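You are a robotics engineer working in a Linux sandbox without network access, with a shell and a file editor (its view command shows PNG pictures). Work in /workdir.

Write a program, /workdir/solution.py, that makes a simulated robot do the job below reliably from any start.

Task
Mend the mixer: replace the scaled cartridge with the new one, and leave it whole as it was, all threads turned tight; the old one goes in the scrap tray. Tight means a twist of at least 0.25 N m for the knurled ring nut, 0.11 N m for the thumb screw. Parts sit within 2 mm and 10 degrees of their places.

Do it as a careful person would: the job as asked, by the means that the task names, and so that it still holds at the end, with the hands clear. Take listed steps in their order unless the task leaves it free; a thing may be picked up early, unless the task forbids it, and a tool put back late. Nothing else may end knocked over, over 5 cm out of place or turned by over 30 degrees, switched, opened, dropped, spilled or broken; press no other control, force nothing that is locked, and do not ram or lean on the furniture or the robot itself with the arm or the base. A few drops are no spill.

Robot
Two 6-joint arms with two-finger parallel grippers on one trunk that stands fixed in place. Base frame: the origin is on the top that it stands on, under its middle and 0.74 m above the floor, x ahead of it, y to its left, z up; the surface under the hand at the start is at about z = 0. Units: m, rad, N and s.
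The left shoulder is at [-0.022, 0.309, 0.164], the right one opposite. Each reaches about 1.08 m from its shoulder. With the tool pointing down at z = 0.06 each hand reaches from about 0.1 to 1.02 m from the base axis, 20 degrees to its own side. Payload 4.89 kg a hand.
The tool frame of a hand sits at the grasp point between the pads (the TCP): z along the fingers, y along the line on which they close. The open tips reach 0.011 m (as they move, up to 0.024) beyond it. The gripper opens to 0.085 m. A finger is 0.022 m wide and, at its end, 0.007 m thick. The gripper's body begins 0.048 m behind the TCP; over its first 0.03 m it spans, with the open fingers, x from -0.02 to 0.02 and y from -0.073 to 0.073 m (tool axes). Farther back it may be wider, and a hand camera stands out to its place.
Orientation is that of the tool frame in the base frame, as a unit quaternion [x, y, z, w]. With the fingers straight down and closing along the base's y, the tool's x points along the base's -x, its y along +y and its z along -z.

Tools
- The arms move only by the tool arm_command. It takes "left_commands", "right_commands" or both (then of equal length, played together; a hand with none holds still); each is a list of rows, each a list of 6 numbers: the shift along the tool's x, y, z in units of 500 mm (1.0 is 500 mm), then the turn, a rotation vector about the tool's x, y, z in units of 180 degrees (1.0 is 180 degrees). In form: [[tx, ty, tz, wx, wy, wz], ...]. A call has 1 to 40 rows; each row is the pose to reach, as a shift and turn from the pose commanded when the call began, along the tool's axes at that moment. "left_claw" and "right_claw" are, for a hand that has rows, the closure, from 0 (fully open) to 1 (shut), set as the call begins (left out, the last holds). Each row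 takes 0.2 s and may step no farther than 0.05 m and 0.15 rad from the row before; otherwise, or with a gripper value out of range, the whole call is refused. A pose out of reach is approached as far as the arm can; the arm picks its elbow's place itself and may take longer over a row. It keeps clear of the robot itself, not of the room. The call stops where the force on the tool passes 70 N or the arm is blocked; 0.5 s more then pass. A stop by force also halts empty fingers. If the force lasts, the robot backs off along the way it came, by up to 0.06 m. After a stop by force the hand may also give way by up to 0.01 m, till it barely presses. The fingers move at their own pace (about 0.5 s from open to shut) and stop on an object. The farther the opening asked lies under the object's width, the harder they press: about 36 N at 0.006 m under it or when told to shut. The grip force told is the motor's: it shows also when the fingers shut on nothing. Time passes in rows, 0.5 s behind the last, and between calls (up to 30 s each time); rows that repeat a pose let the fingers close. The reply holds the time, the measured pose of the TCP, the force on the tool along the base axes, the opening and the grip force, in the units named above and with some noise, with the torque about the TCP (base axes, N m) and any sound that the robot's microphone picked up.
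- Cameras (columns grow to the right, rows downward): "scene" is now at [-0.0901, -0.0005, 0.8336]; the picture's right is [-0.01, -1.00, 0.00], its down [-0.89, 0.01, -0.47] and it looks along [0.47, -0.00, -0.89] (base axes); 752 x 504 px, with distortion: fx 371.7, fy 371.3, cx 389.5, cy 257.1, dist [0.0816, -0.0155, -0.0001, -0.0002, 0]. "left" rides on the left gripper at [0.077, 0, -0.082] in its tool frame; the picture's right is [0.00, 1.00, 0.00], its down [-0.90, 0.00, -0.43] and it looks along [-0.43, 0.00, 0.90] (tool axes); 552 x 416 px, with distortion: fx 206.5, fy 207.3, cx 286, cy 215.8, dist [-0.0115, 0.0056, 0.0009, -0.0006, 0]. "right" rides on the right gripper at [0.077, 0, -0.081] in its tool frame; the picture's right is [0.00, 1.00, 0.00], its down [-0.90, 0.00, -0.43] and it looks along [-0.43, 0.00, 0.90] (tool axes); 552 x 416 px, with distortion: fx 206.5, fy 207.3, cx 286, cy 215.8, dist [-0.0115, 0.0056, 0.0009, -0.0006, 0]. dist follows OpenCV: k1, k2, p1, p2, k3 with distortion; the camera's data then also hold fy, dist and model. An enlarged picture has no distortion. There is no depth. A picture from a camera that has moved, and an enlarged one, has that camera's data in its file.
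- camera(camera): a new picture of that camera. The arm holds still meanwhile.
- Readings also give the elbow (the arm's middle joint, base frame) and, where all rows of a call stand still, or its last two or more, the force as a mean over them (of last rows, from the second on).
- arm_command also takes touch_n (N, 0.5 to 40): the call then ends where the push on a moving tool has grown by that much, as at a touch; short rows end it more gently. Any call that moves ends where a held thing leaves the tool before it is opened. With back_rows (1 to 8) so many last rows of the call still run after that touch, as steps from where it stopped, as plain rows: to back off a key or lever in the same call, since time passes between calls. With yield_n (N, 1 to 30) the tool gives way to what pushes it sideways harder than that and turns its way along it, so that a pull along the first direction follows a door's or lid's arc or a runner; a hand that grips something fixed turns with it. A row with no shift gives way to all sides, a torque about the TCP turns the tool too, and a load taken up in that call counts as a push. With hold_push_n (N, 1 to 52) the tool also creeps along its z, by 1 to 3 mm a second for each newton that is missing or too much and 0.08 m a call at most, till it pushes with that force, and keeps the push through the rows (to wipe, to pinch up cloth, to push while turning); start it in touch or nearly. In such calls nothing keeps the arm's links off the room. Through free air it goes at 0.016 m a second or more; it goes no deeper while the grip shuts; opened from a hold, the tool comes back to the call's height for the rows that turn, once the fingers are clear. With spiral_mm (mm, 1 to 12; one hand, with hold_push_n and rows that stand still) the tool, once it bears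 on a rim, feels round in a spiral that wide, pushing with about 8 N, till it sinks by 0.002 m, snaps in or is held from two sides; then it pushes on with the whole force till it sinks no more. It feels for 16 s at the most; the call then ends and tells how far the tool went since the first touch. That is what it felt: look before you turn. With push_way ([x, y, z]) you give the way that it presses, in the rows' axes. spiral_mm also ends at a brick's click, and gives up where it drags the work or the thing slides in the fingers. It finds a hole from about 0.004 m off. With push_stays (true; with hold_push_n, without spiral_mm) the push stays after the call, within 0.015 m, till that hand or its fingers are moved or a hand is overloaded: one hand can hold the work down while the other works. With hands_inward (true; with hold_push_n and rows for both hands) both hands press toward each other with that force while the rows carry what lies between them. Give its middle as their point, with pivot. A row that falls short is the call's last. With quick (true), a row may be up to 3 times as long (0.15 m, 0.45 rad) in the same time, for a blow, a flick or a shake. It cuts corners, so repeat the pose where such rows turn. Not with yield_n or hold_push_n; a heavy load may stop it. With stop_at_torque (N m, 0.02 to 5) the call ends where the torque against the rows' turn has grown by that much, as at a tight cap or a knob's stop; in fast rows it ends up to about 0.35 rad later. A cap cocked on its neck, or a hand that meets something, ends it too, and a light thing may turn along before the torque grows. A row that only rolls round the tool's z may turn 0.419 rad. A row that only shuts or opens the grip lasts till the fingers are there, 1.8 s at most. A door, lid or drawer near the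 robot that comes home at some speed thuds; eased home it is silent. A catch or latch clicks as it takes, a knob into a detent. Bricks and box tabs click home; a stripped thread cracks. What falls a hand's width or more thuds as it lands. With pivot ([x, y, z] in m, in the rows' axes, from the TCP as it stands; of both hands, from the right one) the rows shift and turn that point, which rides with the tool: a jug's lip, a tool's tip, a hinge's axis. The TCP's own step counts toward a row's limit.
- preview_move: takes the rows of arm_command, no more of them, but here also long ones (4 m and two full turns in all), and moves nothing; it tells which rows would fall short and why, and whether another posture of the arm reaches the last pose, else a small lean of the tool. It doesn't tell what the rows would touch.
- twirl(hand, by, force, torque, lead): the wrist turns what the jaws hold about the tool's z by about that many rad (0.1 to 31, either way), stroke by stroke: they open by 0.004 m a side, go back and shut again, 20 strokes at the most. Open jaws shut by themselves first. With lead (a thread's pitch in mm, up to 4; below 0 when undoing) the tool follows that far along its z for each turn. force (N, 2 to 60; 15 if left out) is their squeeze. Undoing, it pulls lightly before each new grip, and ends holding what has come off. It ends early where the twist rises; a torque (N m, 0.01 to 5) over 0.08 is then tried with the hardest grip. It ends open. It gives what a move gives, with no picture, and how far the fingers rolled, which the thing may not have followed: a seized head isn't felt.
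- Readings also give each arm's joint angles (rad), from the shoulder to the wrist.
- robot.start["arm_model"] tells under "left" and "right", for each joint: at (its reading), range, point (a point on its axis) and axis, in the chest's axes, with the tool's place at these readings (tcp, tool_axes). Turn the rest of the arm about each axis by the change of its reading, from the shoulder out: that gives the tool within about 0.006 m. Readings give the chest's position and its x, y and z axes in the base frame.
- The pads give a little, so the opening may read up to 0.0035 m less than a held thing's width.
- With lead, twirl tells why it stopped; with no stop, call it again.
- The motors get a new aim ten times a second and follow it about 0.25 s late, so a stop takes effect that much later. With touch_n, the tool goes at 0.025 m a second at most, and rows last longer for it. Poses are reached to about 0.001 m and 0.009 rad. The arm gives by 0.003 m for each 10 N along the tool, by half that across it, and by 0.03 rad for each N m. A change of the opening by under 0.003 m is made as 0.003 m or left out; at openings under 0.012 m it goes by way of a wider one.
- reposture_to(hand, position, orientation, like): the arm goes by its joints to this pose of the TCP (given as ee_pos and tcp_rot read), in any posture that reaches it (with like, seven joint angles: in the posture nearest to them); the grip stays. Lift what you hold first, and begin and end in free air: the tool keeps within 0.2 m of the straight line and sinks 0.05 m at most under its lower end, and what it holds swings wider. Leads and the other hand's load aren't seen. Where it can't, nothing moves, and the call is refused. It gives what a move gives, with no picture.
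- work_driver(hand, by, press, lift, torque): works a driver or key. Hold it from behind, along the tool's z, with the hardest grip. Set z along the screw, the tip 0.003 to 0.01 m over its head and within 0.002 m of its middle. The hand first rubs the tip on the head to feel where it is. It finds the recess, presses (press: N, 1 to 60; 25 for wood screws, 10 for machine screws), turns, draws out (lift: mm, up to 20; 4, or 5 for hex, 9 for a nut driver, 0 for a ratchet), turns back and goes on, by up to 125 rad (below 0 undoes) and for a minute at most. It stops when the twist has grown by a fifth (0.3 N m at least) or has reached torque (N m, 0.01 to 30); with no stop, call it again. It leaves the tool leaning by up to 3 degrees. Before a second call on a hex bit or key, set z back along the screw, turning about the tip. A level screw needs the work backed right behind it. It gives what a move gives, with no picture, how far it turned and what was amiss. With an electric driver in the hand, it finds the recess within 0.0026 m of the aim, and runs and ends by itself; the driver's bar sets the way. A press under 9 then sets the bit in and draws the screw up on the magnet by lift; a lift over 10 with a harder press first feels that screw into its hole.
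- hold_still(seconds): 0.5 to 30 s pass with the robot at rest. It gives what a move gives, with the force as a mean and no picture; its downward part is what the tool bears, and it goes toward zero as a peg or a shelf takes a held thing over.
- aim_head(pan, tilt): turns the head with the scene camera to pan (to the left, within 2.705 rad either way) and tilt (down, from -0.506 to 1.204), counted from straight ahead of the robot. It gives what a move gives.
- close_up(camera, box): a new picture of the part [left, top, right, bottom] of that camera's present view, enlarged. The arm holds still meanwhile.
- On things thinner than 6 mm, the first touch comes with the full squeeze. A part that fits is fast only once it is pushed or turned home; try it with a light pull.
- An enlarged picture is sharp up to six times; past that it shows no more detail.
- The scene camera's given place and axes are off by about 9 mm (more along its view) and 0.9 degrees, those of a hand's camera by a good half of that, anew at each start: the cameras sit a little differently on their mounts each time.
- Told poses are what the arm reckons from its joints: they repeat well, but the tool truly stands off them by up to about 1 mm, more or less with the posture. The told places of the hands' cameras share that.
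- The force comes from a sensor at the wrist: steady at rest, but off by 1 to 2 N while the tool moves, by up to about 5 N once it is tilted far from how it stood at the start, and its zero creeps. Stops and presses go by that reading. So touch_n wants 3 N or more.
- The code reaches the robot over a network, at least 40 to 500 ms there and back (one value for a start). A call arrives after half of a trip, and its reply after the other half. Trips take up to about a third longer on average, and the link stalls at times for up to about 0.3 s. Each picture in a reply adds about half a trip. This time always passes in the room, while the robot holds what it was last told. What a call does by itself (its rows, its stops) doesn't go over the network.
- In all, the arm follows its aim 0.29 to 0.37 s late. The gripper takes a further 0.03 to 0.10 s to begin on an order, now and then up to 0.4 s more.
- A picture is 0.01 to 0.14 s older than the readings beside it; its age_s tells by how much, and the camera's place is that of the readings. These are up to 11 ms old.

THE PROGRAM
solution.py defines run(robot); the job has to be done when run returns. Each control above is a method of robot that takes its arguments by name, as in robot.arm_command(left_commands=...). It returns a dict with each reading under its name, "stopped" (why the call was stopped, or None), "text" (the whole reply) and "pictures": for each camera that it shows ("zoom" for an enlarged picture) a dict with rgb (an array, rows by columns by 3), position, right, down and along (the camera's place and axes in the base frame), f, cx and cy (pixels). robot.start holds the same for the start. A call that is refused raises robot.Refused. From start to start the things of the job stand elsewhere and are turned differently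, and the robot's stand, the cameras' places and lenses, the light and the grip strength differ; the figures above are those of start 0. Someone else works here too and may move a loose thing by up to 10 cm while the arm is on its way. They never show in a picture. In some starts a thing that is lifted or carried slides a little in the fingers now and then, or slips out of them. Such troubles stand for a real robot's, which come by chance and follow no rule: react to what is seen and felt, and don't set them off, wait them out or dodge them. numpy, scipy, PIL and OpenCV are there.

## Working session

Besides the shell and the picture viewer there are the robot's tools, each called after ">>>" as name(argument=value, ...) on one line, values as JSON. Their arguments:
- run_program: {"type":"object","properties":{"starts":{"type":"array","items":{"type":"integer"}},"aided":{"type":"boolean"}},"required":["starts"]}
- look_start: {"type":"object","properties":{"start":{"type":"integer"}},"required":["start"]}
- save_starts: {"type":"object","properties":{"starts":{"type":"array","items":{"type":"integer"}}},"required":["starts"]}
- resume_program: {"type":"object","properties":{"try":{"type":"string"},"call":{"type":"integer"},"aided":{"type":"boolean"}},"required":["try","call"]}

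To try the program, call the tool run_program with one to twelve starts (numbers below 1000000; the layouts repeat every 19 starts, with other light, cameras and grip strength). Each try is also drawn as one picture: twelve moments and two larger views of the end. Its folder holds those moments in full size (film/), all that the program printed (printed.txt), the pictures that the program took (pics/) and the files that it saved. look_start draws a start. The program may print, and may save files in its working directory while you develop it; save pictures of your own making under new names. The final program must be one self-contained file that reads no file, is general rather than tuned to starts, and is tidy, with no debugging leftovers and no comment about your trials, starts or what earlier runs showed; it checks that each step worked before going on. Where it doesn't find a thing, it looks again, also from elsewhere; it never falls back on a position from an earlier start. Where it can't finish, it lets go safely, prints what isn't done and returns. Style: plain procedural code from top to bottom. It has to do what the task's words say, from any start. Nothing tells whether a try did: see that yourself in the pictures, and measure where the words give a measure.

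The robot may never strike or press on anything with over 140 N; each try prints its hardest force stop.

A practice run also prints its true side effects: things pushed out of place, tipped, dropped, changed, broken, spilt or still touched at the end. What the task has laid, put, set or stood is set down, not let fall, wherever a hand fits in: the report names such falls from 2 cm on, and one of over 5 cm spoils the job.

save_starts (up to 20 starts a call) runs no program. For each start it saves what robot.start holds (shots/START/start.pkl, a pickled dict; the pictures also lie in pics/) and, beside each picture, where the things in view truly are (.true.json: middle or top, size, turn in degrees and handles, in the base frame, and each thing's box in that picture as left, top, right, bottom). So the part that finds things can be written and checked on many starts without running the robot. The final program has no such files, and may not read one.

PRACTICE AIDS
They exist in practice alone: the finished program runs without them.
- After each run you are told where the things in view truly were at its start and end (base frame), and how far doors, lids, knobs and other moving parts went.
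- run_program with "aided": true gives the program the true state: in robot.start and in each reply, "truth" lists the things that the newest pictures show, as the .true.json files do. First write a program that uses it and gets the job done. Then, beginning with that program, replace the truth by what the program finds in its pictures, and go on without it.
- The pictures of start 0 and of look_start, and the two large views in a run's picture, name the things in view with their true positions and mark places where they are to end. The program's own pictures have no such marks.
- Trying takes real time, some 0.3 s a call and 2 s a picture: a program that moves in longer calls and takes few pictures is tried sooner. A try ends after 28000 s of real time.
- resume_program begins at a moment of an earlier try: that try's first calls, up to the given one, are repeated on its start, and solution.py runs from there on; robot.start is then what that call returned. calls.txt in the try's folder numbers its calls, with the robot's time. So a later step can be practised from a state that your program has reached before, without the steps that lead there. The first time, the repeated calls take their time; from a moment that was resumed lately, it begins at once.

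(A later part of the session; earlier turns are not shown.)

View /workdir/runs/056_start185/film.png

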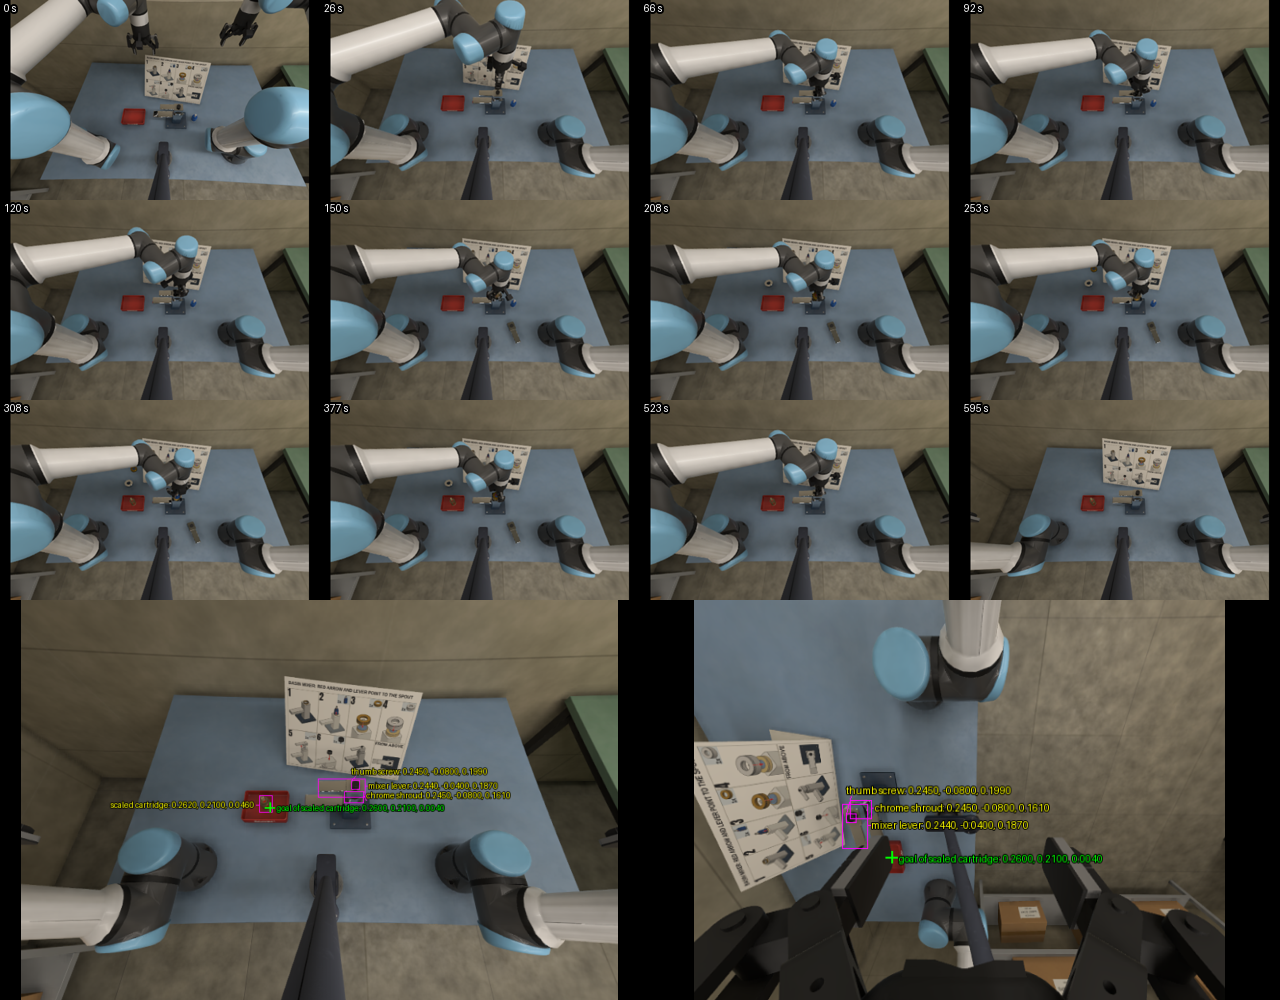

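View /workdir/runs/056_start189/film.png

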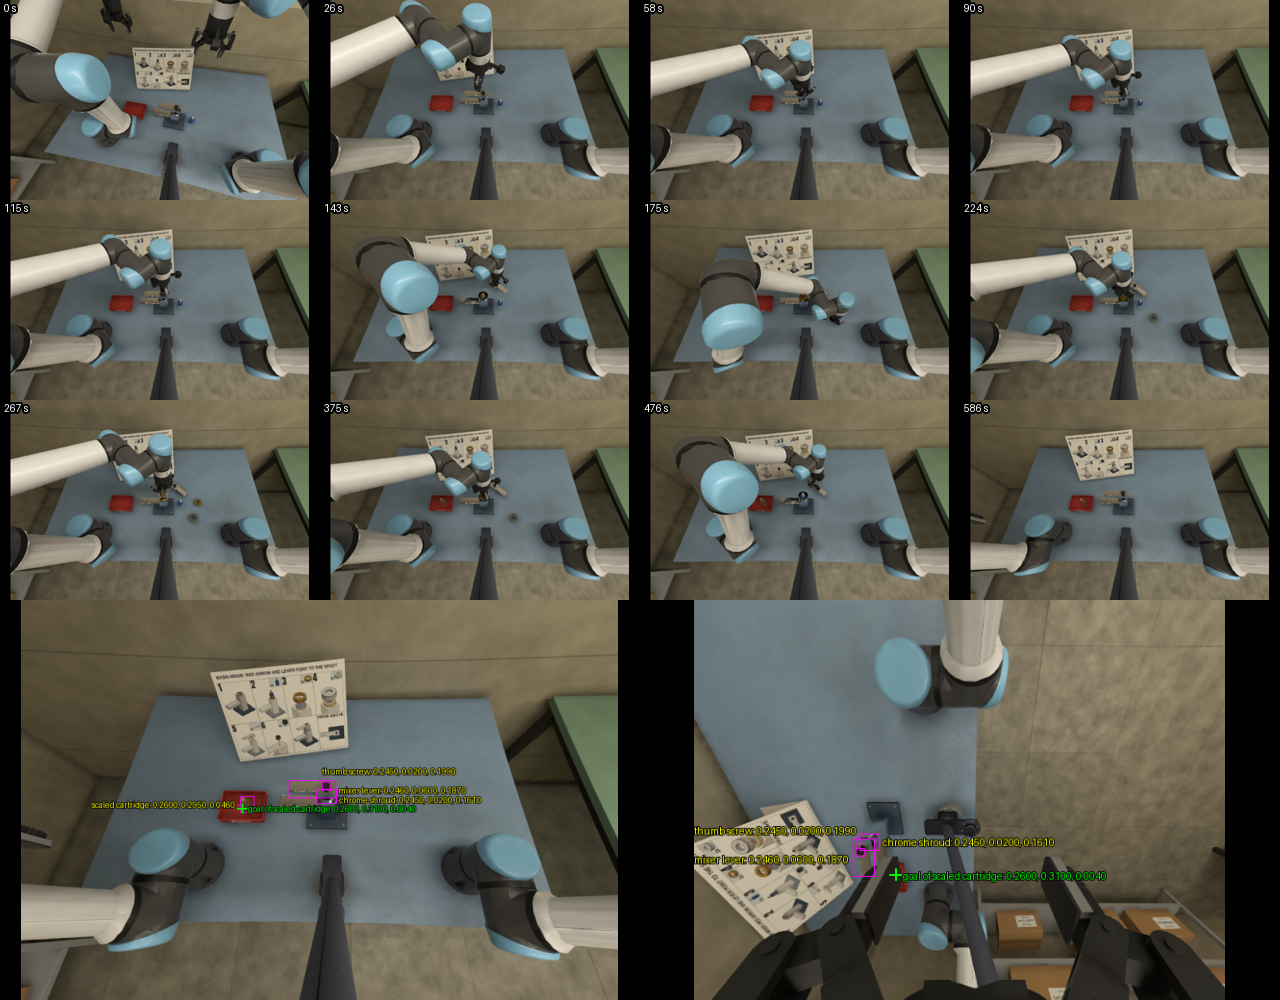

